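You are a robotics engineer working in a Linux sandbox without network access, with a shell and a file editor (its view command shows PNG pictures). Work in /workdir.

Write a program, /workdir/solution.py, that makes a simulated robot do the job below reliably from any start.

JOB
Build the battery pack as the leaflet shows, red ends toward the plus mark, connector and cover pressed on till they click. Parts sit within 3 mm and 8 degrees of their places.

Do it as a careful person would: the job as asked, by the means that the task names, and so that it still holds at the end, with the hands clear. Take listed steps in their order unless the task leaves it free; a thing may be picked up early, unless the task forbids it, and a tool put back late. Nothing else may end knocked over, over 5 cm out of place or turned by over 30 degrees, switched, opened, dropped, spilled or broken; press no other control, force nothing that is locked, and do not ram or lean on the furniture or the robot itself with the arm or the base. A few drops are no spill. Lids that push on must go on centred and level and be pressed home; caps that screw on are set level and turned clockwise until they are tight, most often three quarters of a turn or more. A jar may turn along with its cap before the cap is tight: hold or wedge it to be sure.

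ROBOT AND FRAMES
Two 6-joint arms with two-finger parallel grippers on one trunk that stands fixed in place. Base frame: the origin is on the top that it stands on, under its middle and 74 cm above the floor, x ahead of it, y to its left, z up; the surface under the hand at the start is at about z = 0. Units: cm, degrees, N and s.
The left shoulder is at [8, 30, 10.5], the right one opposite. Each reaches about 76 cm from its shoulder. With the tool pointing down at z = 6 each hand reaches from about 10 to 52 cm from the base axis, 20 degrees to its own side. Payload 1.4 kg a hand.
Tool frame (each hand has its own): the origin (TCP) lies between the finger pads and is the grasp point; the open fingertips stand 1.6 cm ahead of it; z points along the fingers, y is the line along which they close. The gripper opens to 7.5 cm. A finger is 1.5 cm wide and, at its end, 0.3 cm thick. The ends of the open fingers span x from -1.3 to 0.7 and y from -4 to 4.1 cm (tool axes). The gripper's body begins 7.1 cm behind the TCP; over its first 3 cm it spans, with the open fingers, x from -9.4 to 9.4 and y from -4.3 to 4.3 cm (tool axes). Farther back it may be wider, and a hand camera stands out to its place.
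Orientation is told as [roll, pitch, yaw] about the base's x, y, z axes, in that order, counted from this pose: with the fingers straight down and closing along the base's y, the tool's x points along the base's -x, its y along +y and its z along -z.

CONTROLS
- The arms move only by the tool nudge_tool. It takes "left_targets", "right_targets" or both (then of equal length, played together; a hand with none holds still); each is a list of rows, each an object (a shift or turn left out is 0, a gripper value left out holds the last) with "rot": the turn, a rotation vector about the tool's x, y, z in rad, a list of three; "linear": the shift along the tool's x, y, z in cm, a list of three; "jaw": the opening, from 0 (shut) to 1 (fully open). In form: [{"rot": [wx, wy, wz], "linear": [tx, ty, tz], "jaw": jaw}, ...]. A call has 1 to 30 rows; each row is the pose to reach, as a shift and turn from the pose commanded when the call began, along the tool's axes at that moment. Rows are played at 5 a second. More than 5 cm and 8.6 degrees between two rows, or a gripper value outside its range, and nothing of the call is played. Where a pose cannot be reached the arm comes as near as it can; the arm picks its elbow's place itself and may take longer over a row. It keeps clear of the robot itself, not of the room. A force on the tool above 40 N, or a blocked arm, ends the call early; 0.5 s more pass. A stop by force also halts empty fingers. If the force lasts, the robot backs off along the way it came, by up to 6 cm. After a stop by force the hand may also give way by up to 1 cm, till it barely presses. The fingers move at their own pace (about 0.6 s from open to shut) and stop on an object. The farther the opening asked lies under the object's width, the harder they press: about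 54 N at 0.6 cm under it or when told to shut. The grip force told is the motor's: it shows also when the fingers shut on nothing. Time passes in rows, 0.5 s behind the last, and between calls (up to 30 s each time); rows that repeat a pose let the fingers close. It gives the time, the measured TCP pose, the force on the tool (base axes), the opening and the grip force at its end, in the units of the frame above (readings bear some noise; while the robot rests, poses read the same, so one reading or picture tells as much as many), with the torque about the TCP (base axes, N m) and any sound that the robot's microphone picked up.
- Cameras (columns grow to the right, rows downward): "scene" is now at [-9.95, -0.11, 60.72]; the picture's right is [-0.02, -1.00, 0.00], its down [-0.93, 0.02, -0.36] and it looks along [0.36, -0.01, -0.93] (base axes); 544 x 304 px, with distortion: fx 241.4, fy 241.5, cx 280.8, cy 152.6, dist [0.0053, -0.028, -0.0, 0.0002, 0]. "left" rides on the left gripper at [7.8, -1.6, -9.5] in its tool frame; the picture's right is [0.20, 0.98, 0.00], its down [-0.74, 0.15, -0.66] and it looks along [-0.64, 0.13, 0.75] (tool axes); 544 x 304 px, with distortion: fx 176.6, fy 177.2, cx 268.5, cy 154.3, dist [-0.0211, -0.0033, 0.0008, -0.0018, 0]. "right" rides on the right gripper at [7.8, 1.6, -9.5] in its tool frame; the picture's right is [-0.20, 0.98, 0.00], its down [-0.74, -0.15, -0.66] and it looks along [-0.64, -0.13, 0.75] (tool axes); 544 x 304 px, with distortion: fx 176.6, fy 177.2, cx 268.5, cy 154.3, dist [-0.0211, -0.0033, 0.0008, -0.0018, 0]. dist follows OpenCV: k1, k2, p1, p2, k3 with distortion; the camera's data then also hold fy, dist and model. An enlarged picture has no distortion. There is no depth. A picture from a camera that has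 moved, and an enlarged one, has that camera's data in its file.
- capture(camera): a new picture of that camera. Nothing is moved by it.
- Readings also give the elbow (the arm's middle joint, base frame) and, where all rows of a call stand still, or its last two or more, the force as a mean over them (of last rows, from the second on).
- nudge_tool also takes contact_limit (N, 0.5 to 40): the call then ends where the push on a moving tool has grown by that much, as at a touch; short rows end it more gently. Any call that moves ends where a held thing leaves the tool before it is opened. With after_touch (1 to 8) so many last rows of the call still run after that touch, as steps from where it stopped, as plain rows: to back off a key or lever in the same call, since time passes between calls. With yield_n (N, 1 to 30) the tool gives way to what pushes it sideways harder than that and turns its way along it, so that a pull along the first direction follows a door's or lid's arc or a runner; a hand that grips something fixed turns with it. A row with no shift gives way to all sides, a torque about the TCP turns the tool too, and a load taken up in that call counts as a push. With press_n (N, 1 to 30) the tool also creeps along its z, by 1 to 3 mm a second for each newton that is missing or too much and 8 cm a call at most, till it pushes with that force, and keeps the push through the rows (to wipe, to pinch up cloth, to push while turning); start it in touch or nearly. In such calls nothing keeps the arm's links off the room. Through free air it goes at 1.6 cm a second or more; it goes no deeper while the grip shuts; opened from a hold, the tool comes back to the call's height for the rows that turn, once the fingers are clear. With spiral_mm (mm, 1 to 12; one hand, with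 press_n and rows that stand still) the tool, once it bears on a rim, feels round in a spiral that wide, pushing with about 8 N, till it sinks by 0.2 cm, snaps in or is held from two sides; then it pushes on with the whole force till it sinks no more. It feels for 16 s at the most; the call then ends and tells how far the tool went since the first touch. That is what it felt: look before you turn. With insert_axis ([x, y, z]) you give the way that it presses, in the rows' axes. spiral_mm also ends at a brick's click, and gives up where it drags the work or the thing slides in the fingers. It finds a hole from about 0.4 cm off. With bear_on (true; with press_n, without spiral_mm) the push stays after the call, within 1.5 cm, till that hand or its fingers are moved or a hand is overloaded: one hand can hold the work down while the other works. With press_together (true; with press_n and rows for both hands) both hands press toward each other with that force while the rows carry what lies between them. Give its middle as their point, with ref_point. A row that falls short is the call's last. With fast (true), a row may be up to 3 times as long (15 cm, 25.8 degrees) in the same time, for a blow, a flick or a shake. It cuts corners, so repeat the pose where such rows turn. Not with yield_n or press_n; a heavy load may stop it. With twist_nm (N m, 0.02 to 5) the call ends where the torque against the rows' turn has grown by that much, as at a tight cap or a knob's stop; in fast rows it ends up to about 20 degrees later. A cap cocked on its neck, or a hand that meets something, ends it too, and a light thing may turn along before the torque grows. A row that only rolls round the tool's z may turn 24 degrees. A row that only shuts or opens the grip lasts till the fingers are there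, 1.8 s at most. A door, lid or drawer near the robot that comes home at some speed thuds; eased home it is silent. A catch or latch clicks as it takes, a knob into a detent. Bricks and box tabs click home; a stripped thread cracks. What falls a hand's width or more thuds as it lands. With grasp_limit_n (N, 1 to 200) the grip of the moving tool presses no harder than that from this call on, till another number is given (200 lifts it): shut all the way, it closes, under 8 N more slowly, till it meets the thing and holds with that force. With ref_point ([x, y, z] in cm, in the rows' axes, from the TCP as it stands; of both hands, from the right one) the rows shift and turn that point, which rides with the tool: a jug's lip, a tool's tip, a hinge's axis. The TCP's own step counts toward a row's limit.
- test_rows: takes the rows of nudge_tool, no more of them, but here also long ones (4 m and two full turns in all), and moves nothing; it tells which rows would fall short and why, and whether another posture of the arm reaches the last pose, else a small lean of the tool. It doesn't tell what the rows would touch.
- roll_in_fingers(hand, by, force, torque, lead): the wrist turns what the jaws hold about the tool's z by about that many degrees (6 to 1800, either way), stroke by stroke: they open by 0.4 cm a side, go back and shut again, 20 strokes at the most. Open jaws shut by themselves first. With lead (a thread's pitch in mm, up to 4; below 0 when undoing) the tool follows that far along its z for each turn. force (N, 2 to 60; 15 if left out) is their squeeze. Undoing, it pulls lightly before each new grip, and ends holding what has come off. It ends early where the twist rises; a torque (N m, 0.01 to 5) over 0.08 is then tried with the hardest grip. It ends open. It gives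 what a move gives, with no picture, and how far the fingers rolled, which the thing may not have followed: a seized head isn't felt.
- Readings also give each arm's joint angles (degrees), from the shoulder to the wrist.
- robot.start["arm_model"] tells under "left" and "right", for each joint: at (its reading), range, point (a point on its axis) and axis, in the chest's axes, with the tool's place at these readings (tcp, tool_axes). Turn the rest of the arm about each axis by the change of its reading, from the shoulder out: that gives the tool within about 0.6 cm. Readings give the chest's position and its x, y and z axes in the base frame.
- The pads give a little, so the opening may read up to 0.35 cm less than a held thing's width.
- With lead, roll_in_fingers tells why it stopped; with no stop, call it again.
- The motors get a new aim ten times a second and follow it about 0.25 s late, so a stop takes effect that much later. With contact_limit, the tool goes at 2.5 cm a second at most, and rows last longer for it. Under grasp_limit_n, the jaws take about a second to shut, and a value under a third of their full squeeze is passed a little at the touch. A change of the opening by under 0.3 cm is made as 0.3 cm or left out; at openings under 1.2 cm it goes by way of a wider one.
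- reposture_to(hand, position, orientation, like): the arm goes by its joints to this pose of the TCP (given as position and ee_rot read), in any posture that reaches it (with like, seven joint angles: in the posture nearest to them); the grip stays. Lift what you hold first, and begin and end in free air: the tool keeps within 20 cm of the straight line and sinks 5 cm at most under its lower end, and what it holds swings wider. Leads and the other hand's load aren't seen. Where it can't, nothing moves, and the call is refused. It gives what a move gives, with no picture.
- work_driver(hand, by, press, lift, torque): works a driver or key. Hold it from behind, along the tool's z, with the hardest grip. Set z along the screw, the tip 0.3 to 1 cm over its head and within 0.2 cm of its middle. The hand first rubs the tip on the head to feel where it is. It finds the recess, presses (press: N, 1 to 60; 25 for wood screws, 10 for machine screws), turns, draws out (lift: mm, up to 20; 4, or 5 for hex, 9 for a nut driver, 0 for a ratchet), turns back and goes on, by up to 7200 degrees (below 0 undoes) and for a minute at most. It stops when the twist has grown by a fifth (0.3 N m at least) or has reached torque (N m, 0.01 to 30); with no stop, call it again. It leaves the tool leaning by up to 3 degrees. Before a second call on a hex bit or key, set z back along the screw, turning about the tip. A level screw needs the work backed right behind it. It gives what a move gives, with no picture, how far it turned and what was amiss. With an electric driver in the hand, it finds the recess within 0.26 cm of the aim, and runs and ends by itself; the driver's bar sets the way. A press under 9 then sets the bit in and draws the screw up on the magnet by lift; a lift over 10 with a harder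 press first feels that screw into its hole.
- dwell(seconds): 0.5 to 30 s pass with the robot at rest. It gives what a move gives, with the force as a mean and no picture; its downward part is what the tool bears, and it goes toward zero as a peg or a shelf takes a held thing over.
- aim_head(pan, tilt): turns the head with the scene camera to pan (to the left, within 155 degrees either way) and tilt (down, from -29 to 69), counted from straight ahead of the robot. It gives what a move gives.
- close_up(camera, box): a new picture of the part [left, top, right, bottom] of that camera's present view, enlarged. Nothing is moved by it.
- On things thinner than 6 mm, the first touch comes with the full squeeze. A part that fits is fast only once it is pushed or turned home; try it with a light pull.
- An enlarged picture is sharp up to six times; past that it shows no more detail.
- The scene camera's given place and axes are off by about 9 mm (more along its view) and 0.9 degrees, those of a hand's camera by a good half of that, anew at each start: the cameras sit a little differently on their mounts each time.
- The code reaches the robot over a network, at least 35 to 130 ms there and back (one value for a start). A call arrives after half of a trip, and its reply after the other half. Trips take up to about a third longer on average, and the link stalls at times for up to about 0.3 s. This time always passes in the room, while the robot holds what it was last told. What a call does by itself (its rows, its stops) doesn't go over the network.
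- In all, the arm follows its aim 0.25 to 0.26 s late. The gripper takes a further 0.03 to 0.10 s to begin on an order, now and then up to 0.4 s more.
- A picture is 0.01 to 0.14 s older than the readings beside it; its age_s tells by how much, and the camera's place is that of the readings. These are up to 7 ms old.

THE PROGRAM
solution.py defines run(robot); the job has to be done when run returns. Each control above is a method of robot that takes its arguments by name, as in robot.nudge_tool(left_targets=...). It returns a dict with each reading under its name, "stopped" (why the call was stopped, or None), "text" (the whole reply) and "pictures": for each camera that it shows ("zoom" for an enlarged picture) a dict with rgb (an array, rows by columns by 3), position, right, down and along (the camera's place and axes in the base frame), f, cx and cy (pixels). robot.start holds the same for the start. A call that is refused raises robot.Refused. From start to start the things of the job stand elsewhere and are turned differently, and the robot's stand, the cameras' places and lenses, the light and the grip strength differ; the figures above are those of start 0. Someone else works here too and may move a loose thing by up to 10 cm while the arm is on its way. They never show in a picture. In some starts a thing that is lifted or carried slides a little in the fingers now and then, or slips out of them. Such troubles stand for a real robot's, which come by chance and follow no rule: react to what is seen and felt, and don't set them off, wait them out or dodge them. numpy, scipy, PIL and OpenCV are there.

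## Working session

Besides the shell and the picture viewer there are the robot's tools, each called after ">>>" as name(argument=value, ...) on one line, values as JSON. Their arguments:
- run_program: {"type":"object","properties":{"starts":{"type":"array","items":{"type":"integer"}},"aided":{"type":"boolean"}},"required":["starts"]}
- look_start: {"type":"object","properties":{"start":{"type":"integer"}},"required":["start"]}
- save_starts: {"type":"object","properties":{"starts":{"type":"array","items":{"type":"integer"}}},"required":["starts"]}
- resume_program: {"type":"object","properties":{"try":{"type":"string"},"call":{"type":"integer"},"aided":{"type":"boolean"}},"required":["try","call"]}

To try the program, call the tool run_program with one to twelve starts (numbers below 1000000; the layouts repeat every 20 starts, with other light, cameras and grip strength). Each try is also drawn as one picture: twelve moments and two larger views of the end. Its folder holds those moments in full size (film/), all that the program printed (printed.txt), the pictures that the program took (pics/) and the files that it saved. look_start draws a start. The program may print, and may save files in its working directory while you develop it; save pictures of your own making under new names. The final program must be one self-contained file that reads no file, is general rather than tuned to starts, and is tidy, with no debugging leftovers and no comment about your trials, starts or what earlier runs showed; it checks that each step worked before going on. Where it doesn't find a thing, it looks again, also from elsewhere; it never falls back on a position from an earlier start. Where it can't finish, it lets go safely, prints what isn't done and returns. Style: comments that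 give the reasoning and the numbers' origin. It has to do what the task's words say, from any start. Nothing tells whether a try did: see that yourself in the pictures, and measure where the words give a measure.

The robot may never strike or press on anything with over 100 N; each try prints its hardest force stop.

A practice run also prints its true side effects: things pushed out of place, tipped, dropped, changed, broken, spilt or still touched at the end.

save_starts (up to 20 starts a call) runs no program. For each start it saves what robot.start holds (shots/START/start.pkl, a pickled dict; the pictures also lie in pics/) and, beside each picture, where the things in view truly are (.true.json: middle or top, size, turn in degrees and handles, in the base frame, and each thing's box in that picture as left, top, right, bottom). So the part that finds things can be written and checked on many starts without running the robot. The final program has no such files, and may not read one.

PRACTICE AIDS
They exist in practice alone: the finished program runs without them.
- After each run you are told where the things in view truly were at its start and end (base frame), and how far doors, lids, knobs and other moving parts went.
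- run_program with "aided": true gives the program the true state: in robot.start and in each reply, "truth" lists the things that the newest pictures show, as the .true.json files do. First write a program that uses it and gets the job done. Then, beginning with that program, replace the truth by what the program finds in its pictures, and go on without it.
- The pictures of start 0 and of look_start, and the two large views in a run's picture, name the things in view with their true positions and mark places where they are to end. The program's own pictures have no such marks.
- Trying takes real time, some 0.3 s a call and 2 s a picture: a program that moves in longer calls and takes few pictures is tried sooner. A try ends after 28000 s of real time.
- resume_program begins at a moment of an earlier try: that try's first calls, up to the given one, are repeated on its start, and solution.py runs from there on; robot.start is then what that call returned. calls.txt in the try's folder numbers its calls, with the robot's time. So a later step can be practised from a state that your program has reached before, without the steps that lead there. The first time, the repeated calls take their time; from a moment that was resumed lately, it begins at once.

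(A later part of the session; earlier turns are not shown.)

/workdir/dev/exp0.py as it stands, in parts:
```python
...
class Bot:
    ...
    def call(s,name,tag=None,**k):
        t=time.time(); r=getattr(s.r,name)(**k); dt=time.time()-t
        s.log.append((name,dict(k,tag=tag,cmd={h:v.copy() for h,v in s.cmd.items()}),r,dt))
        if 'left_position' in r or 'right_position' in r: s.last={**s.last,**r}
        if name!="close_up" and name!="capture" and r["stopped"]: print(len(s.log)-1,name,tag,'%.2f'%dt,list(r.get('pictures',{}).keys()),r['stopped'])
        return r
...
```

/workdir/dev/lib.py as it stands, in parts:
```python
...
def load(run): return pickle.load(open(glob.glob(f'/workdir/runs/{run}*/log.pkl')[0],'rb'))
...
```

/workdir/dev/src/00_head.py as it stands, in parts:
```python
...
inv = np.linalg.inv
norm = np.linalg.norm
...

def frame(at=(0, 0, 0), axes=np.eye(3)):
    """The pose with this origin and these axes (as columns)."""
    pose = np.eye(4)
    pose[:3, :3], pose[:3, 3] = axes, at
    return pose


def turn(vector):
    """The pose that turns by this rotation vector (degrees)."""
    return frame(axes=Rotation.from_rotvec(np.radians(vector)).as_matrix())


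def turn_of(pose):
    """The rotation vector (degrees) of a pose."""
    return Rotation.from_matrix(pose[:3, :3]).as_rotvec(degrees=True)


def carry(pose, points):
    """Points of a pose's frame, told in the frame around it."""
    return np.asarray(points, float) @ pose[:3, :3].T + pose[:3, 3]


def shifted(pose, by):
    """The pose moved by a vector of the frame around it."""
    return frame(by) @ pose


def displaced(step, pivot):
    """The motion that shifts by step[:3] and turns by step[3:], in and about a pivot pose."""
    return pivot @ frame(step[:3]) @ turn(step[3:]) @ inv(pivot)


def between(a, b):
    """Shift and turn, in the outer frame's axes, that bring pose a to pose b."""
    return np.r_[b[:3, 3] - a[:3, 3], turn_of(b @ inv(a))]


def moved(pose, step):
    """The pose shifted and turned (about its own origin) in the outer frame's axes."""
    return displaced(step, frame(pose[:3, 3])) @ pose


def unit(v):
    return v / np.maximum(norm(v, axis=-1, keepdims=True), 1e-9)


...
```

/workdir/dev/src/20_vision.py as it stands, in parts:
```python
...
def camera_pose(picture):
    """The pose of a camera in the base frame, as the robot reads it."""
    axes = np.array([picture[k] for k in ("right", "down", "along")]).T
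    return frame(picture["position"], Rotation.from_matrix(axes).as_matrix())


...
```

```bash
cd /workdir/dev; cat > src/30_arm.py <<'EOF'


# -------------------------------------------------------------------------------- arms

JOINTS = [0, 1, 3, 4, 5, 6]         # the third of the seven readings belongs to no joint
FULL_GAP = 7.5
# Joints 2 to 6 with the hand drawn in: pointing down, 24 cm from the arm's base, 12 cm up.
DRAWN_IN = np.array([-4., 103., 81., 90., 0.])


def skew(vectors):
    return np.cross(np.eye(3), vectors[..., None, :])


class Linkage:
    """An arm's joints as the robot reads them. Works on whole stacks of poses."""

    def __init__(self, start, side):
        model, chest = start["arm_model"][side], start["chest position"]
        self.at, self.range, self.points, axes = (
            np.array(model[key])[JOINTS] for key in ("at", "range", "point", "axis"))
        self.points, self.axes = self.points + chest, unit(axes)
        self.tool = frame(np.add(model["tcp"], chest),
                          Rotation.from_matrix(np.transpose(model["tool_axes"])).as_matrix())

    def forward(self, joints):
        """The tool's poses, and their shift and turn for a degree of each joint."""
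        change = np.radians(joints - self.at)[..., None, None]
        cross = skew(self.axes)
        links = np.tile(np.eye(4), joints.shape + (1, 1))
        links[..., :3, :3] += np.sin(change) * cross + (1 - np.cos(change)) * (cross @ cross)
        links[..., :3, 3] = self.points - (links[..., :3, :3] @ self.points[..., None])[..., 0]
        for i in range(1, 6):
            links[:, i] = links[:, i - 1] @ links[:, i]
        poses = links[:, 5] @ self.tool
        axes = (links[..., :3, :3] @ self.axes[..., None])[..., 0]
        points = (links[..., :3, :3] @ self.points[..., None])[..., 0] + links[..., :3, 3]
        shifts = np.radians(np.cross(axes, poses[:, None, :3, 3] - points))
        return poses, np.concatenate([shifts, axes], 2).transpose(0, 2, 1)

    def inverse(self, goals):
        """Joint angles for the goals, and the degrees left to the nearest joint's end
        (below 0 where a goal is out of reach)."""
        offset = goals[:, :2, 3] - self.points[0, :2]
        bearing = np.degrees(np.arctan2(offset[:, 1], offset[:, 0]))
        yaw = np.degrees(np.arctan2(-goals[:, 0, 1], goals[:, 1, 1]))
        joints = np.tile([0., 25, 85, 60, 90, 0], (len(goals), 1))
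        joints[:, 0], joints[:, 5] = bearing, (bearing - yaw + 180) % 360 - 180
        weight = np.array([1, 1, 1, .3, .3, .3])        # a degree counts as 3 mm
        for _ in range(25):
            poses, jacobian = self.forward(joints)
            miss, jacobian = between(poses, goals) * weight, jacobian * weight[:, None]
            back = jacobian.transpose(0, 2, 1)
            step = np.linalg.solve(back @ jacobian + 1e-4 * np.eye(6), back @ miss[..., None])
            step = step[..., 0] / np.maximum(1, np.abs(step).max(1) / 15)
            joints = np.clip(joints + step, *self.range.T)
            if np.abs(step).max() < 1e-3:
                break
        room = np.minimum(joints - self.range[:, 0], self.range[:, 1] - joints).min(1)
        return joints, np.where(norm(miss, axis=1) < .02, room, -1)


class Arm:
    """One arm: where its hand truly is, and how to bring it somewhere."""

    # What the readings may be off by: the base's place, each joint's zero, the hand's seat
    # on the wrist, and the sag of the three lifting joints for 30 cm of reach.
    DOUBT = np.r_[1.5, 1.5, .2, 1.5, 1, 1.5, 3, 2.5, 2.5, .4, .4, .3, .7, .7, 1, .5, .5, .5]
    PLAY = np.array([.07, .07, .07, .15, .15, .15])         # left over by the gears' play

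    def __init__(self, rig, side):
        self.rig, self.side = rig, side
        self.linkage = Linkage(rig.readings, side)
        self.commanded = self.read
        self.mount = inv(self.read) @ camera_pose(rig.readings["pictures"][side])
        self.calibrated = False
        self.stiffness, self.evidence = np.diag(1 / self.DOUBT ** 2), np.zeros(len(self.DOUBT))
        self.last_joints, self.last_rest = self.joints, np.zeros(6)
        self.lag = np.zeros(6)
        self.load = self.grip = None        # the held part, and its pose in the tool frame

    # -- readings

    def reading(self, name):
        return self.rig.readings[f"{self.side}_{name}"]

    @property
    def read(self):
        axes = Rotation.from_euler("xyz", self.reading("ee_rot"), degrees=True).as_matrix()
        return frame(self.reading("position"), axes @ np.diag([-1, 1, -1]))

    @property
    def joints(self):
        return np.array(self.reading("joint angles"))[JOINTS]

    @property
    def gap(self):
        return self.reading("finger_gap")

    # -- from readings to the truth and back

    def error_terms(self, joints):
        poses, jacobian = self.linkage.forward(joints)
        seat = np.zeros_like(jacobian)
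        seat[:, :3, :3] = seat[:, 3:, 3:] = poses[:, :3, :3]
        reach = norm(poses[:, :2, 3] - self.linkage.points[0, :2], axis=1)[:, None, None]
        base = np.broadcast_to(np.eye(6, 3), (len(joints), 6, 3))
        return np.concatenate([base, jacobian, seat, jacobian[..., 1:4] * (reach / 30 - 1)], 2)

    def error(self, joints):
        """Shift and turn from the read to the true hand. What the fitted terms left
        unexplained at the last look still holds nearby."""
        near = np.exp(-.5 * np.sum(((joints - self.last_joints) / 15) ** 2, 1))
        fitted = np.linalg.solve(self.stiffness, self.evidence)
        return self.error_terms(joints) @ fitted + near[:, None] * self.last_rest

    def learn(self, true_hand):
        """Takes in where a look at the jig has shown the hand to be."""
        joints = self.joints[None]
        terms, seen = self.error_terms(joints)[0], between(self.read, inv(self.rig.base) @ true_hand)
        # A second look from the same posture tells nothing new about the terms.
        if not self.evidence.any() or norm(joints - self.last_joints) > 6:
            self.stiffness += terms.T @ (terms / self.PLAY[:, None] ** 2)
            self.evidence += terms.T @ (seen / self.PLAY ** 2)
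        self.last_joints = joints[0]
        self.last_rest = seen - terms @ np.linalg.solve(self.stiffness, self.evidence)

    @property
    def hand(self):
        return self.rig.base @ moved(self.read, self.error(self.joints[None])[0])

    def hands_at(self, joints):
        return self.rig.base @ moved(self.linkage.forward(joints)[0], self.error(joints))

    def solve(self, hands):
        """Readings, joint angles and room to the joints' ends with the hand at these poses."""
        readings = goals = inv(self.rig.base) @ hands
        joints, room = self.linkage.inverse(goals)
        for _ in range(2):
            readings = moved(goals, -self.error(joints))
            joints, room = self.linkage.inverse(readings)
        return readings, joints, room

    # -- moving

    def rows(self, poses, longest=(4.5, 8)):
        """Poses on straight lines from the commanded pose through the given ones."""
        rows = [self.commanded]
        for pose in poses:
            start, step = rows[-1], between(rows[-1], pose)
            count = int(np.ceil(max(norm(step[:3]) / longest[0], norm(step[3:]) / longest[1], 1)))
            rows += [moved(start, step * (i + 1) / count) for i in range(count)]
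        return rows[1:]

    def targets(self, rows, gap=None):
        jaw = {} if gap is None else {"jaw": float(np.clip(gap / FULL_GAP, 0, 1))}
        steps = between(np.eye(4), inv(self.commanded) @ np.array(rows))
        return {f"{self.side}_targets": [
            {"linear": step[:3].tolist(), "rot": np.radians(step[3:]).tolist(), **jaw}
            for step in steps]}

    def play(self, poses, gap=None, longest=(4.5, 8), **options):
        """Commands read poses; true if nothing stopped the arm and no row fell short."""
        rows = self.rows(poses, longest)
        for first in range(0, len(rows), 30):
            reply = self.rig.call("nudge_tool", **self.targets(rows[first:first + 30], gap), **options)
            self.commanded = rows[first:first + 30][-1]
            if reply["stopped"] or "out of reach" in reply["text"]:
                self.commanded = self.read
                return False
        return True

    def set_gap(self, gap, **options):
        self.play([self.commanded] * 2, gap, **options)

    def shift(self, by, gap=None, **options):
        """A straight move from the commanded pose."""
        return self.play([shifted(self.commanded, np.asarray(by) @ self.rig.base[:3, :3])],
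                         gap, **options)

    def settle(self, hand, height=1.2, tolerance=.05, tries=3):
        """Brings the hand to a pose exactly, coming down on it.

        A joint sticks up to 0.4 degrees short of its aim and its gears have play. Run up
        to from the same side, it always stops short by the same lag, which is allowed for.
        """
        (goal,), joints, _ = self.solve(hand[None])
        run_up = self.linkage.forward(joints)[1][0] @ np.array([.8, -.7, -.6, 1.2, 1.2, 1.2])
        for _ in range(tries):
            aim = moved(goal, self.lag)
            above = shifted(aim, height * Z)
            risen = shifted(self.commanded, max(above[2, 3] - self.commanded[2, 3], 0) * Z)
            aside = moved(above, run_up)
            if not self.play([risen, aside, aside, above, above, shifted(aim, height / 2 * Z), aim]):
                return False
            miss = between(self.read, goal)
            self.lag = np.clip(self.lag + .85 * miss, -1, 1)
            if norm(miss[:2]) < tolerance and abs(miss[2]) < 2 * tolerance and norm(miss[3:]) < .5:
                break
        return True
EOF
python3 - <<'EOF'
p='/workdir/dev/src/00_head.py';s=open(p).read()
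a=s.index("def frame(");b=s.index("def carry(")
s=s[:a]+'''def frame(at=(0, 0, 0), axes=np.eye(3)):
    """The pose (or stack of poses) with this origin and these axes as columns."""
    pose = np.tile(np.eye(4), np.broadcast_shapes(np.shape(at)[:-1], np.shape(axes)[:-2]) + (1, 1))
    pose[..., :3, :3], pose[..., :3, 3] = axes, at
    return pose


def turn(vector):
    """The pose that turns by this rotation vector."""
    return frame(axes=Rotation.from_rotvec(np.radians(vector)).as_matrix())


'''+s[b:]
s=s.replace('''    return np.asarray(points, float) @ pose[:3, :3].T + pose[:3, 3]''','''    if pose.ndim == 3:
        return points @ pose[:, :3, :3].transpose(0, 2, 1) + pose[:, None, :3, 3]
    return points @ pose[:3, :3].T + pose[:3, 3]''')
s=s.replace('''    return np.r_[b[:3, 3] - a[:3, 3], turn_of(b @ inv(a))]''','''    turning = Rotation.from_matrix((b @ inv(a))[..., :3, :3]).as_rotvec(degrees=True)
    return np.concatenate([b[..., :3, 3] - a[..., :3, 3], turning], -1)''')
s=s.replace('''    return displaced(step, frame(pose[:3, 3])) @ pose''','''    step = np.asarray(step, float)
    return frame(pose[..., :3, 3] + step[..., :3], (turn(step[..., 3:]) @ pose)[..., :3, :3])''')
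open(p,'w').write(s)
EOF
cat > t5.py <<'EOF'
from lib import *
class R: pass
r=R();r.readings=pickle.load(open('/workdir/shots/7/start.pkl','rb'));r.base=np.eye(4)
for side in('left','right'):
    a=Arm(r,side);print(between(a.read,a.linkage.forward(a.joints[None])[0][0]))
    print(a.linkage.forward(np.array([np.r_[0,DRAWN_IN]]))[0])
D=np.diag([-1.,1,-1])
G=np.array([frame([6+rr,-30,z],D) for rr in(12,16,20,24,30,40,48,52,56) for z in (2,6,12)])
t=time.time();q,room=a.linkage.inverse(G);print(time.time()-t);print(np.c_[G[:,0,3]-6,G[:,2,3],q,room].round(1))
G=np.tile(G,(30,1,1));t=time.time();a.solve(G);print(len(G),time.time()-t)
EOF
python3 t5.py
```

```text
[-0.005 -0.014  0.    -0.089  0.002 -0.095]
[[[-1.    -0.    -0.    26.891]
  [-0.     1.     0.    30.01 ]
  [ 0.     0.    -1.    14.905]
  [ 0.     0.     0.     1.   ]]]
[-0.029  0.035 -0.027 -0.013  0.003 -0.001]
[[[ -1.      0.     -0.     26.891]
  [  0.      1.     -0.    -29.99 ]
  [  0.     -0.     -1.     14.904]
  [  0.      0.      0.      1.   ]]]
0.01272726058959961
[[ 12.    2.   -0.  -20.1 145.4  54.7  90.   -0.   29.6]
 [ 12.    6.   -0.  -23.1 137.7  65.4  90.   -0.   22.6]
 [ 12.   12.   -0.  -24.1 124.6  79.5  90.   -0.    8.5]
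 [ 16.    2.   -0.   -9.9 138.2  51.7  90.   -0.   36.3]
 [ 16.    6.   -0.  -13.3 131.2  62.1  90.   -0.   25.9]
 [ 16.   12.   -0.  -15.  118.7  76.3  90.   -0.   11.7]
 [ 20.    2.   -0.   -0.8 130.1  50.7  90.   -0.   37.3]
 [ 20.    6.   -0.   -4.1 123.5  60.6  90.   -0.   27.4]
 [ 20.   12.   -0.   -6.1 111.5  74.6  90.   -0.   13.4]
 [ 24.    2.   -0.    7.7 121.   51.3  90.   -0.   36.7]
 [ 24.    6.   -0.    4.6 114.8  60.6  90.   -0.   27.4]
 [ 24.   12.   -0.    2.6 103.1  74.3  90.   -0.   13.7]
 [ 30.    2.   -0.   19.8 105.6  54.6  90.   -0.   33.4]
 [ 30.    6.   -0.   17.2  99.5  63.2  90.   -0.   24.8]
 [ 30.   12.   -0.   15.8  87.7  76.5  90.   -0.   11.5]
 [ 40.    2.   -0.   41.6  71.8  66.6  90.   -0.   21.4]
 [ 40.    6.   -0.   40.6  64.3  75.1  90.   -0.   12.9]
 [ 40.   12.   -0.   42.8  46.7  88.   90.   -0.   -1. ]
 [ 48.    2.   -0.   74.5  10.   88.   90.   -0.   -1. ]
 [ 48.    6.   -0.   70.   10.   88.   90.   -0.   -1. ]
 [ 48.   12.   -0.   63.5  10.   88.   90.   -0.   -1. ]
 [ 52.    2.   -0.   75.2  10.   88.   90.   -0.   -1. ]
 [ 52.    6.   -0.   71.   10.   88.   90.   -0.   -1. ]
 [ 52.   12.   -0.   65.   10.   88.   90.   -0.   -1. ]
 [ 56.    2.   -0.   75.6  10.   88.   90.   -0.   -1. ]
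 [ 56.    6.   -0.   71.7  10.   88.   90.   -0.   -1. ]
 [ 56.   12.   -0.   66.3  10.   88.   90.   -0.   -1. ]]
810 0.44896864891052246
```

```bash
cd /workdir; ls; ls dev dev/src runs; wc -l dev/src/*; cat dev/src/00_head.py dev/src/10_shapes.py
```

```text
dev
mont.py
pics
runs
shots
solution.py
start0
dev:
ba0.pkl
ba0.py
ba1.pkl
ba1.py
ba1_pre.pkl
col.py
cs.pkl
exp0.py
fing.pkl
fing.py
fing2.pkl
fing2.py
kin1.py
lib.py
model.py
parts0.pkl
parts0.py
parts1.py
parts2.py
parts3.pkl
parts3.py
parts4.py
sba.py
src
t1.py
t2.py
t3.py
t4.py
t5.py
tomo.py
tools.py

dev/src:
00_head.py
10_shapes.py
20_vision.py
30_arm.py

runs:
002_start1
003_start2
004_start7
005_start7
006_start7
007_start7
008_start7
009_start7
   73 dev/src/00_head.py
  196 dev/src/10_shapes.py
  199 dev/src/20_vision.py
  200 dev/src/30_arm.py
  668 total
"""Builds the battery pack: board, four contact plates, six cells, connector, cover.

The seats leave about half a millimetre of play and the arms are read some millimetres
wrong, so nothing is placed by the readings alone. Shape models of the jig and the parts
are fitted to the edges in enlarged pictures; the hand camera then tells where the held
part stands over its seat, and the arm is corrected until both agree.

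All poses are 4 x 4 matrices in the jig's frame: origin on the table under the middle of
the case, z up, y along the case toward the minus mark. Units: cm, degrees, N.
"""
import functools
import itertools

import cv2
import numpy as np
from scipy.spatial import ConvexHull
from scipy.spatial.transform import Rotation

X, Y, Z = np.eye(3)
inv = np.linalg.inv
norm = np.linalg.norm


# ---------------------------------------------------------------------------- geometry

def frame(at=(0, 0, 0), axes=np.eye(3)):
    """The pose (or stack of poses) with this origin and these axes as columns."""
    pose = np.tile(np.eye(4), np.broadcast_shapes(np.shape(at)[:-1], np.shape(axes)[:-2]) + (1, 1))
    pose[..., :3, :3], pose[..., :3, 3] = axes, at
    return pose


def turn(vector):
    """The pose that turns by this rotation vector."""
    return frame(axes=Rotation.from_rotvec(np.radians(vector)).as_matrix())


def carry(pose, points):
    """Points of a pose's frame, told in the frame around it."""
    if pose.ndim == 3:
        return points @ pose[:, :3, :3].transpose(0, 2, 1) + pose[:, None, :3, 3]
    return points @ pose[:3, :3].T + pose[:3, 3]


def shifted(pose, by):
    """The pose moved by a vector of the frame around it."""
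    return frame(by) @ pose


def displaced(step, pivot):
    """The motion that shifts by step[:3] and turns by step[3:], in and about a pivot pose."""
    return pivot @ frame(step[:3]) @ turn(step[3:]) @ inv(pivot)


def between(a, b):
    """Shift and turn, in the outer frame's axes, that bring pose a to pose b."""
    turning = Rotation.from_matrix((b @ inv(a))[..., :3, :3]).as_rotvec(degrees=True)
    return np.concatenate([b[..., :3, 3] - a[..., :3, 3], turning], -1)


def moved(pose, step):
    """The pose shifted and turned (about its own origin) in the outer frame's axes."""
    step = np.asarray(step, float)
    return frame(pose[..., :3, 3] + step[..., :3], (turn(step[..., 3:]) @ pose)[..., :3, :3])


def unit(v):
    return v / np.maximum(norm(v, axis=-1, keepdims=True), 1e-9)


def angle(a, b):
    return np.degrees(np.arccos(np.clip(unit(a) @ unit(b), -1, 1)))


# ------------------------------------------------------------------------------ shapes

# Colours of upward faces as the cameras show them, with the table counted as 1, 1, 1.
TABLE, WHITE, STEEL = (1, 1, 1), (1.15, 1.2, 1.3), (1, 1, 1.05)
BLACK, DARK, PINK = (.33, .34, .38), (.2, .2, .22), (1.08, .84, 1.01)
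JIG_BLUE, BLUE, RED = (.2, .6, 1), (.35, .5, 1.04), (1.02, .32, .31)
TEAL, GREEN, YELLOW = (.32, .85, .85), (.25, .55, .36), (1.15, .88, .25)


class Solid:
    """A convex piece of one colour, its edges rounded by radius.

    A print lies flat on another piece and hides nothing; a plain piece shows its outline only.
    """

    def __init__(self, corners, colour, radius=0., is_print=False, plain=False):
        corners = np.array(corners, float)
        self.corners, self.colour = corners, np.array(colour, float)
        self.radius, self.is_print, self.plain = radius, is_print, plain or is_print
        hull = ConvexHull(corners)
        _, first, face = np.unique(np.round(hull.equations, 4) + 0., axis=0,
                                   return_index=True, return_inverse=True)
        self.planes, face = hull.equations[first], face.ravel()
        self.edges = []         # both ends and the normals of both faces
        for i, (triangle, neighbours) in enumerate(zip(hull.simplices, hull.neighbors)):
            for k, j in enumerate(neighbours):
                if face[i] < face[j]:
                    self.edges.append([*corners[np.delete(triangle, k)],
                                       self.planes[face[i], :3], self.planes[face[j], :3]])


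def box(x, y, z, colour, **options):
    return Solid(list(itertools.product(x, y, z)), colour, **options)


def centred(size, colour, **options):
    return box(*[(-s / 2, s / 2) for s in size], colour, **options)


def prism(axis, span, middle, radius, colour, sides=24, **options):
    """A cylinder along one axis; middle holds its other two coordinates."""
    ring = [(middle[0] + radius * np.cos(a), middle[1] + radius * np.sin(a))
            for a in np.linspace(0, 2 * np.pi, sides, endpoint=False)]
    return Solid([np.insert(p, axis, s) for p in ring for s in span], colour, **options)


class Shape:
    """A rigid thing made of solids."""

    def __init__(self, solids):
        self.bulk = [s for s in solids if not s.is_print]
        corners = np.vstack([s.corners for s in self.bulk])
        self.low, self.high = corners.min(0), corners.max(0)
        self.size = self.high - self.low
        self.box = np.array(list(itertools.product(*zip(self.low, self.high))))
        most = max(len(s.planes) for s in self.bulk)
        self.planes = np.array([np.resize(s.planes, (most, 4)) for s in self.bulk], np.float32)
        self.colours = np.array([s.colour for s in self.bulk])
        ordered = self.bulk + [s for s in solids if s.is_print]
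        self.edges = np.array([e for s in ordered for e in s.edges])
        self.owner = np.array([i for i, s in enumerate(ordered) for _ in s.edges])
        self.edge_colour = np.array([s.colour for s in ordered])[self.owner]
        self.edge_radius = np.array([s.radius for s in ordered])[self.owner]
        self.edge_plain = np.array([s.plain for s in ordered])[self.owner]

    def cast(self, pose, eye, rays, skip=None):
        """Distance and colour at which rays meet the shape; skip names a solid for each ray."""
        depth, colour = np.full(len(rays), np.inf), np.zeros((len(rays), 3))
        eye, rays = carry(inv(pose), eye), rays @ pose[:3, :3] + 1e-9
        ends = (np.array([self.low, self.high])[:, None] - eye) / rays
        near = np.flatnonzero(np.maximum(ends.min(0).max(1), 0) <= ends.max(0).min(1))
        if not len(near):
            return depth, colour
        solids, faces, _ = self.planes.shape
        flat = self.planes.transpose(1, 0, 2).reshape(-1, 4)
        slope = (flat[:, :3] @ rays[near].T.astype(np.float32)).reshape(faces, solids, -1)
        slope[slope == 0] = 1e-9
        meet = -(flat @ np.append(eye, 1).astype(np.float32)).reshape(faces, solids, 1) / slope
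        entries = np.where(slope < 0, meet, -np.inf)
        enter, leave = entries.max(0), np.where(slope > 0, meet, np.inf).min(0)
        enter[(enter > leave) | (enter < 0)] = np.inf
        index = np.arange(len(near))
        if skip is not None:
            own = skip[near] < solids
            enter[skip[near][own], index[own]] = np.inf
        solid = enter.argmin(0)
        normal = self.planes[solid, entries[:, solid, index].argmax(0), :3] @ pose[:3, :3].T
        depth[near], colour[near] = enter[solid, index], lit(self.colours[solid], normal)
        return depth, colour


def lit(colour, normal):
    """The light comes from above: upright faces show about half as bright."""
    return colour * (.5 + .5 * np.clip(normal[:, 2:], -.3, 1))


# The jig and the case, measured from enlarged pictures taken all round them.
JIG_TOP, FLOOR, RIM = .8, .98, 1.88
RIB_X, CHANNEL_PITCH, PLATE_PITCH = -.372, 2.2, 7.1
BOARD_X, SOCKET_Y, SOCKET_RIM = 2.4, -12.35, 1.48


def rib(x, y, top=RIM, lead=(1, 1, 1, 1)):
    """A wall of the case, with a lead-in of 0.09 x 0.14 on its -x, +x, -y, +y sides."""
    x, y, cut = sorted(x), sorted(y), .09 * np.array(lead)
    crest = (x[0] + cut[0], x[1] - cut[1]), (y[0] + cut[2], y[1] - cut[3]), (top,)
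    return Solid([*itertools.product(x, y, (FLOOR, top - .14)), *itertools.product(*crest)], BLACK)


def jig_shape():
    ink = (JIG_TOP, JIG_TOP + .003)
    solids = [box((-5.08, 4.35), (-14.49, 14.49), (0, JIG_TOP), JIG_BLUE, radius=.2, plain=True),
              box((-4.77, -3.37), (-11.453, -9.853), ink, RED, is_print=True),
              box((-3.946, -3.546), (10.257, 11.091), ink, WHITE, is_print=True),
              box((-2.95, 2.95), (-13.25, 11.2), (JIG_TOP, FLOOR), BLACK),
              box((1.975, 2.105), (-10.9, 10.9), (FLOOR, 1.66), BLACK)]
    solids += [prism(2, ink, (x, y), .304, STEEL, sides=16, is_print=True)
               for x in (-4.518, 3.785) for y in (-13.92, 13.92)]
    for x in RIB_X + CHANNEL_PITCH * np.arange(-1, 2):
        for y in PLATE_PITCH * np.arange(-1, 2):
            solids.append(rib((x - .154, x + .154), (y - 3.312, y + 3.312)))
    for s in (-1, 1):
        inward = (s > 0, s < 0)
        solids += [rib((2.7 * s, 2.95 * s), (-11.2, 11.2), lead=inward + (0, 0)),
                   rib((-2.7, 2.7), (10.9 * s, 11.2 * s), lead=(0, 0) + inward),
                   rib((2.105, 2.7), (6.06 * s, 6.675 * s), lead=(0, 0) + inward)]
        for t in (-1, 1):
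            solids += [rib((1.2 * s, 1.8 * s), SOCKET_Y + t * np.array([.636, .848]),
                           SOCKET_RIM, (0, 0, t > 0, t < 0)),
                       rib((1.835 * s, 2.047 * s), SOCKET_Y + t * np.array([.3, .6]),
                           SOCKET_RIM, inward + (0, 0))]
    return Shape(solids)


# Every part has its origin in its middle, x along its length and z up as it is built in;
# the fingers close along its y. The red end of a cell and of the cover is at +x.

def board_shape():
    chips = [box((x - w / 2, x + w / 2), (-.25, .25), (-h / 2, h / 2), BLACK, radius=.04, plain=True)
             for x, w, h in ((0, 1.2, 1), (2.4, .7, .6), (-2.4, .7, .6), (4.5, .9, .5), (-4.5, .9, .5))]
    return Shape([centred((12, .18, 1.8), GREEN, radius=.03), *chips])


def plate_shape(colour):
    return Shape([centred((4.5, .34, 1.8), colour, radius=.04),
                  centred((3.4, .39, .7), STEEL, plain=True)])


def cell_shape():
    return Shape([prism(0, (-3.2, 2.1), (0, 0), .886, TEAL),
                  prism(0, (2.1, 3.145), (0, 0), .886, RED),
                  prism(0, (3.145, 3.25), (0, 0), .38, STEEL, plain=True),
                  prism(0, (-3.22, -3.2), (0, 0), .65, STEEL, plain=True)])


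def connector_shape():
    slots = [box((x - .046, x + .046), (-.44, .44), (.8, .805), DARK, is_print=True)
             for x in .45 * np.arange(-3, 4)]
    return Shape([centred((3.6, 1.2, 1.6), YELLOW, radius=.1, plain=True), *slots])


def cover_shape():
    return Shape([centred((22.4, 5.89, 1.2), BLACK, radius=.04, plain=True),
                  box((-8, 4.03), (-2.005, 2.005), (.6, .605), WHITE, is_print=True),
                  box((8.02, 10.03), (-2.51, 2.51), (.6, .605), RED, is_print=True)])


JIG = jig_shape()
TABLE_TOP = Shape([box((-200, 200), (-200, 200), (-1, 0), TABLE)])



# The hand in its tool frame, measured from its own camera's pictures at several openings.
TIP, TIP_X = 1.6, (-.85, .25)


def finger_section(side, gap, height, inner, outer):
    """Corners of a finger at a height over its tip; the far edge leans back by 41 degrees."""
    return [(x, side * (gap / 2 + y + .03 * height), TIP - height)
            for x in (TIP_X[0] - .87 * height, TIP_X[1] + .01 * height) for y in (inner, outer)]


@functools.lru_cache(64)
def fingers_shape(gap):
    solids = []
    for side in (-1, 1):
        for start, end, radius in (((.08, 0, .15), (6.6, 0, .15), 0),               # pad
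                                   ((0, .1, .31), (6.6, .1, 1.23), .07),            # blade
                                   ((2.76, .12, .7), (6.6, .12, 2.15), .07)):       # root
            solids.append(Solid(finger_section(side, gap, *start) + finger_section(side, gap, *end),
                                BLACK, radius=radius, plain=True))
    return Shape(solids)


PALM = Shape([box((-9.4, .9), (-7, 7), (-10.1, -5), BLACK)])
```

```bash
cd /workdir; cat dev/src/20_vision.py
```

```text
# ------------------------------------------------------------------- fitting to pictures

def camera_pose(picture):
    """The pose of a camera in the base frame, as the robot reads it."""
    axes = np.array([picture[k] for k in ("right", "down", "along")]).T
    return frame(picture["position"], Rotation.from_matrix(axes).as_matrix())


def chroma(colour):
    """Red-green and yellow-blue content, whatever the brightness."""
    r, g, b = np.moveaxis(colour, -1, 0)
    return np.stack([r - g, (r + g) / 2 - b], -1) / ((r + g + b)[..., None] / 3 + .08)


def contrast(step):
    """A colour step with its brightness counted down: shadows change that the most."""
    return step - .5 * step.mean(-1, keepdims=True)


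class View:
    """One picture without distortion, its colours divided by the table's."""

    def __init__(self, picture, white, pose):
        rgb, self.f = picture["rgb"], picture["f"]
        self.centre = np.array([picture["cx"], picture["cy"]])
        if "dist" in picture:
            lens = [np.array([[self.f, 0, self.centre[0]], [0, fy, self.centre[1]], [0, 0, 1]])
                    for fy in (picture["fy"], self.f)]
            rgb = cv2.undistort(rgb, lens[0], np.array(picture["dist"], float), None, lens[1])
        self.image = (rgb / white).astype(np.float32)
        self.size = np.array(rgb.shape[1::-1])
        self.pose = pose

    def project(self, points):
        local = carry(inv(self.pose), points)
        return self.f * local[..., :2] / np.maximum(local[..., 2:], 1e-3) + self.centre

    def shows(self, pixels, margin=2):
        return ((pixels > margin) & (pixels < self.size - 1 - margin)).all(-1)

    def sample(self, pixels, blur=.7):
        image = cv2.GaussianBlur(self.image, (0, 0), blur)
        pixels = pixels.astype(np.float32)
        return cv2.remap(image, pixels[..., 0], pixels[..., 1], cv2.INTER_LINEAR,
                         borderMode=cv2.BORDER_REPLICATE)


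def cast_all(things, eye, rays):
    """Distance and colour at which rays first meet any of the (shape, pose) pairs."""
    depth, colour = np.full(len(rays), np.inf), np.ones((len(rays), 3))
    for shape, pose in things:
        d, c = shape.cast(pose, eye, rays)
        colour[d < depth] = c[d < depth]
        depth = np.minimum(depth, d)
    return depth, colour


def outline(shape, pose, view, others, spacing):
    """Points on the edges that the view should show.

    Gives the points, the edge's normal in the picture, and the colours expected before
    and behind the edge along that normal.
    """
    eye = view.pose[:3, 3]
    ends, normals = carry(pose, shape.edges[:, :2]), shape.edges[:, 2:] @ pose[:3, :3].T
    facing = np.einsum("eki,ei->ek", normals, unit(eye - ends.mean(1)))
    order = np.argsort(-facing, axis=1)
    normals = np.take_along_axis(normals, order[..., None], 1)
    crease = facing.min(1) > 0
    smooth = shape.edge_plain | (np.sum(normals[:, 0] * normals[:, 1], 1) > .9)
    wanted = (facing.max(1) > 0) & ~(crease & smooth)
    along = ends[:, 1] - ends[:, 0]
    sight = ends.mean(1) - eye
    pixels = view.f * norm(np.cross(along, unit(sight)), axis=1) / norm(sight, axis=1)
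    count = np.where(wanted & (pixels > 1.5), np.clip(np.round(pixels / spacing), 1, 200), 0)
    count = count.astype(int)
    e = np.repeat(np.arange(len(count)), count)
    share = (np.arange(len(e)) - np.repeat(np.cumsum(count) - count, count) + .5) / count[e]
    points = ends[e, 0] + along[e] * share[:, None]
    seen = view.shows(view.project(points))
    e, points = e[seen], points[seen]
    front, back, along, crease = normals[e, 0], normals[e, 1], unit(along[e]), crease[e]
    # 'out' leads across the line of sight, away from the face that is turned to the camera.
    out = unit(np.cross(points - eye, along))
    out *= np.sign(np.sum(out * (back - front * np.sum(front * back, 1)[:, None]), 1))[:, None]
    bulge = np.where(crease[:, None], unit(front + back), out)
    points = points + shape.edge_radius[e, None] * (bulge - front - back)
    distance = norm(points - eye, axis=1)
    rays = unit(points + out * (distance / view.f * .7)[:, None] - eye)
    depth, behind = cast_all(others, eye, rays)
    own_depth, own_colour = shape.cast(pose, eye, rays, skip=shape.owner[e])
    behind[own_depth < depth] = own_colour[own_depth < depth]
    behind[crease] = lit(shape.edge_colour[e], back)[crease]
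    before = lit(shape.edge_colour[e], front)
    seen = np.minimum(depth, own_depth) > distance * (1 - 3 / view.f) - .02
    seen &= norm(behind - before, axis=1) > .12 * norm(behind + before, axis=1) / 2
    tangent = unit(view.project(points + .01 * along) - view.project(points))
    normal = tangent[:, ::-1] * (1, -1)
    side = np.sum(normal * (view.project(points + .01 * out) - view.project(points)), 1)
    return points[seen], (normal * np.sign(side)[:, None])[seen], before[seen], behind[seen]


def edge_candidates(view, pixels, normal, before, behind, reach):
    """Places along each normal (in pixels) where the picture has the expected colour step,
    each with a score from 0 to 1."""
    step = max(1., reach / 14)
    offsets = step * np.arange(-np.ceil(reach / step) - 3, np.ceil(reach / step) + 3.5)
    line = pixels[:, None] + normal[:, None] * offsets[:, None]
    aside = normal[:, None, ::-1] * (1.5, -1.5)
    strips = view.sample(np.vstack([line - aside, line, line + aside]), .7 * step)
    profile = strips.reshape(3, *line.shape[:2], 3).mean(0)
    rise = contrast(profile[:, 2:] - profile[:, :-2])
    strength = norm(rise, axis=2)
    low, mid, high = strength[:, 1:-3], strength[:, 2:-2], strength[:, 3:-1]
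    place = offsets[3:-3] + step * .5 * (low - high) / np.minimum(low - 2 * mid + high, -1e-6)
    agree = np.einsum("nki,ni->nk", unit(rise[:, 2:-2]), unit(contrast(behind - before)))
    # Under 0.012 a step is grain; from 0.05 on (a tenth of the case's grey) it is sure.
    score = ((mid >= low) & (mid > high)) * np.clip((mid - .012) / .04, 0, 1)
    score *= np.clip(agree, 0, 1) ** 3 * view.shows(line[:, 3:-3], 1)
    for side, colour in ((profile[:, 1:-5], before), (profile[:, 5:-1], behind)):
        expected = chroma(colour)[:, None]
        score *= np.exp(-.5 * (norm(chroma(side) - expected, axis=2)
                               / (.25 + .3 * norm(expected, axis=2))) ** 2)
    best = np.argsort(-score, axis=1)[:, :6]
    return np.take_along_axis(place, best, 1), np.take_along_axis(score, best, 1)


class Fit:
    """The pose of a shape in some views, found from a guess that may be off by `spread`.

    spread holds three shifts and three turns, in and about the pivot pose. `quality` is the
    share of the expected edges that were found and `error` the spread that remains.
    """

    def __init__(self, shape, guess, views, others, spread, pivot=None, reaches=(10, 4, 2.5)):
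        self.pivot = frame(guess[:3, 3]) if pivot is None else pivot
        self.spread = np.array(spread, float)
        self.step, self.pose = np.zeros(6), guess
        self.quality, self.count, self.error = 0., 0, self.spread
        for stage, reach in enumerate(reaches):
            found = [self.measure(shape, view, others, reach) for view in views]
            found = [f for f in found if f]
            if not found:
                self.quality = 0.
                return
            lever, place, score = (np.vstack(column) for column in zip(*found))
            self.solve(lever, place, score, reach, search=stage == 0 and reach > 5)
            self.pose = displaced(self.step, self.pivot) @ guess

    def measure(self, shape, view, others, reach):
        """For each edge point: its pixels per unit of step, and its candidates."""
        points, normal, before, behind = outline(shape, self.pose, view, others, 4 + reach / 5)
        if len(points) < 4:
            return None
        pixels = view.project(points)
        pivot = self.pivot @ frame(self.step[:3])
        lever = [np.sum((view.project(carry(displaced(1e-3 * axis, pivot), points)) - pixels)
                        * normal, 1) * 1e3 for axis in np.eye(6)]
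        return np.array(lever).T, *edge_candidates(view, pixels, normal, before, behind, reach)

    def solve(self, lever, place, score, reach, search):
        """Pulls the edges to their candidates, ever more narrowly."""
        prior = np.diag(1 / self.spread ** 2)
        # Neighbouring points share their errors, so many of them count for little more.
        worth = min(1., 150 / len(lever))

        def pull(step, width):
            miss = place - (lever @ step)[:, None]
            weight = score * np.exp(-.5 * (miss / width) ** 2)
            return miss, weight, weight.sum(1)

        def merit(step, width):
            total = self.step + step
            return worth * np.log(.1 + pull(step, width)[2]).sum() - .5 * total @ prior @ total

        def settle(step, widths):
            for width in widths:
                miss, weight, total = pull(step, width)
                trust = worth * total / (total + .1) / max(width / 2, .4) ** 2
                stiffness = lever.T @ (lever * trust[:, None]) + prior
                aim = (weight * miss).sum(1) / (total + 1e-9)
                step = step + np.linalg.solve(
                    stiffness, lever.T @ (trust * aim) - prior @ (self.step + step))
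            return step, stiffness

        last = max(.7, reach / 8)
        starts = [(np.zeros(6), reach / 2)]
        if search:      # a likely wrong neighbour is ruled out by trying many starting poses
            trials = np.random.default_rng(0).normal(size=(400, 6)) * self.spread
            ranked = sorted(trials, key=lambda trial: -merit(trial, reach / 5))
            starts += [(trial, reach / 4) for trial in ranked[:8]]
        results = [settle(step, np.geomspace(width, last, 10)) for step, width in starts]
        step, stiffness = max(results, key=lambda result: merit(result[0], last))
        self.step = self.step + step
        self.count = len(lever)
        self.quality = np.mean(pull(step, max(last, 1.))[2] > .15)
        self.error = np.sqrt(np.diag(inv(stiffness)))
```

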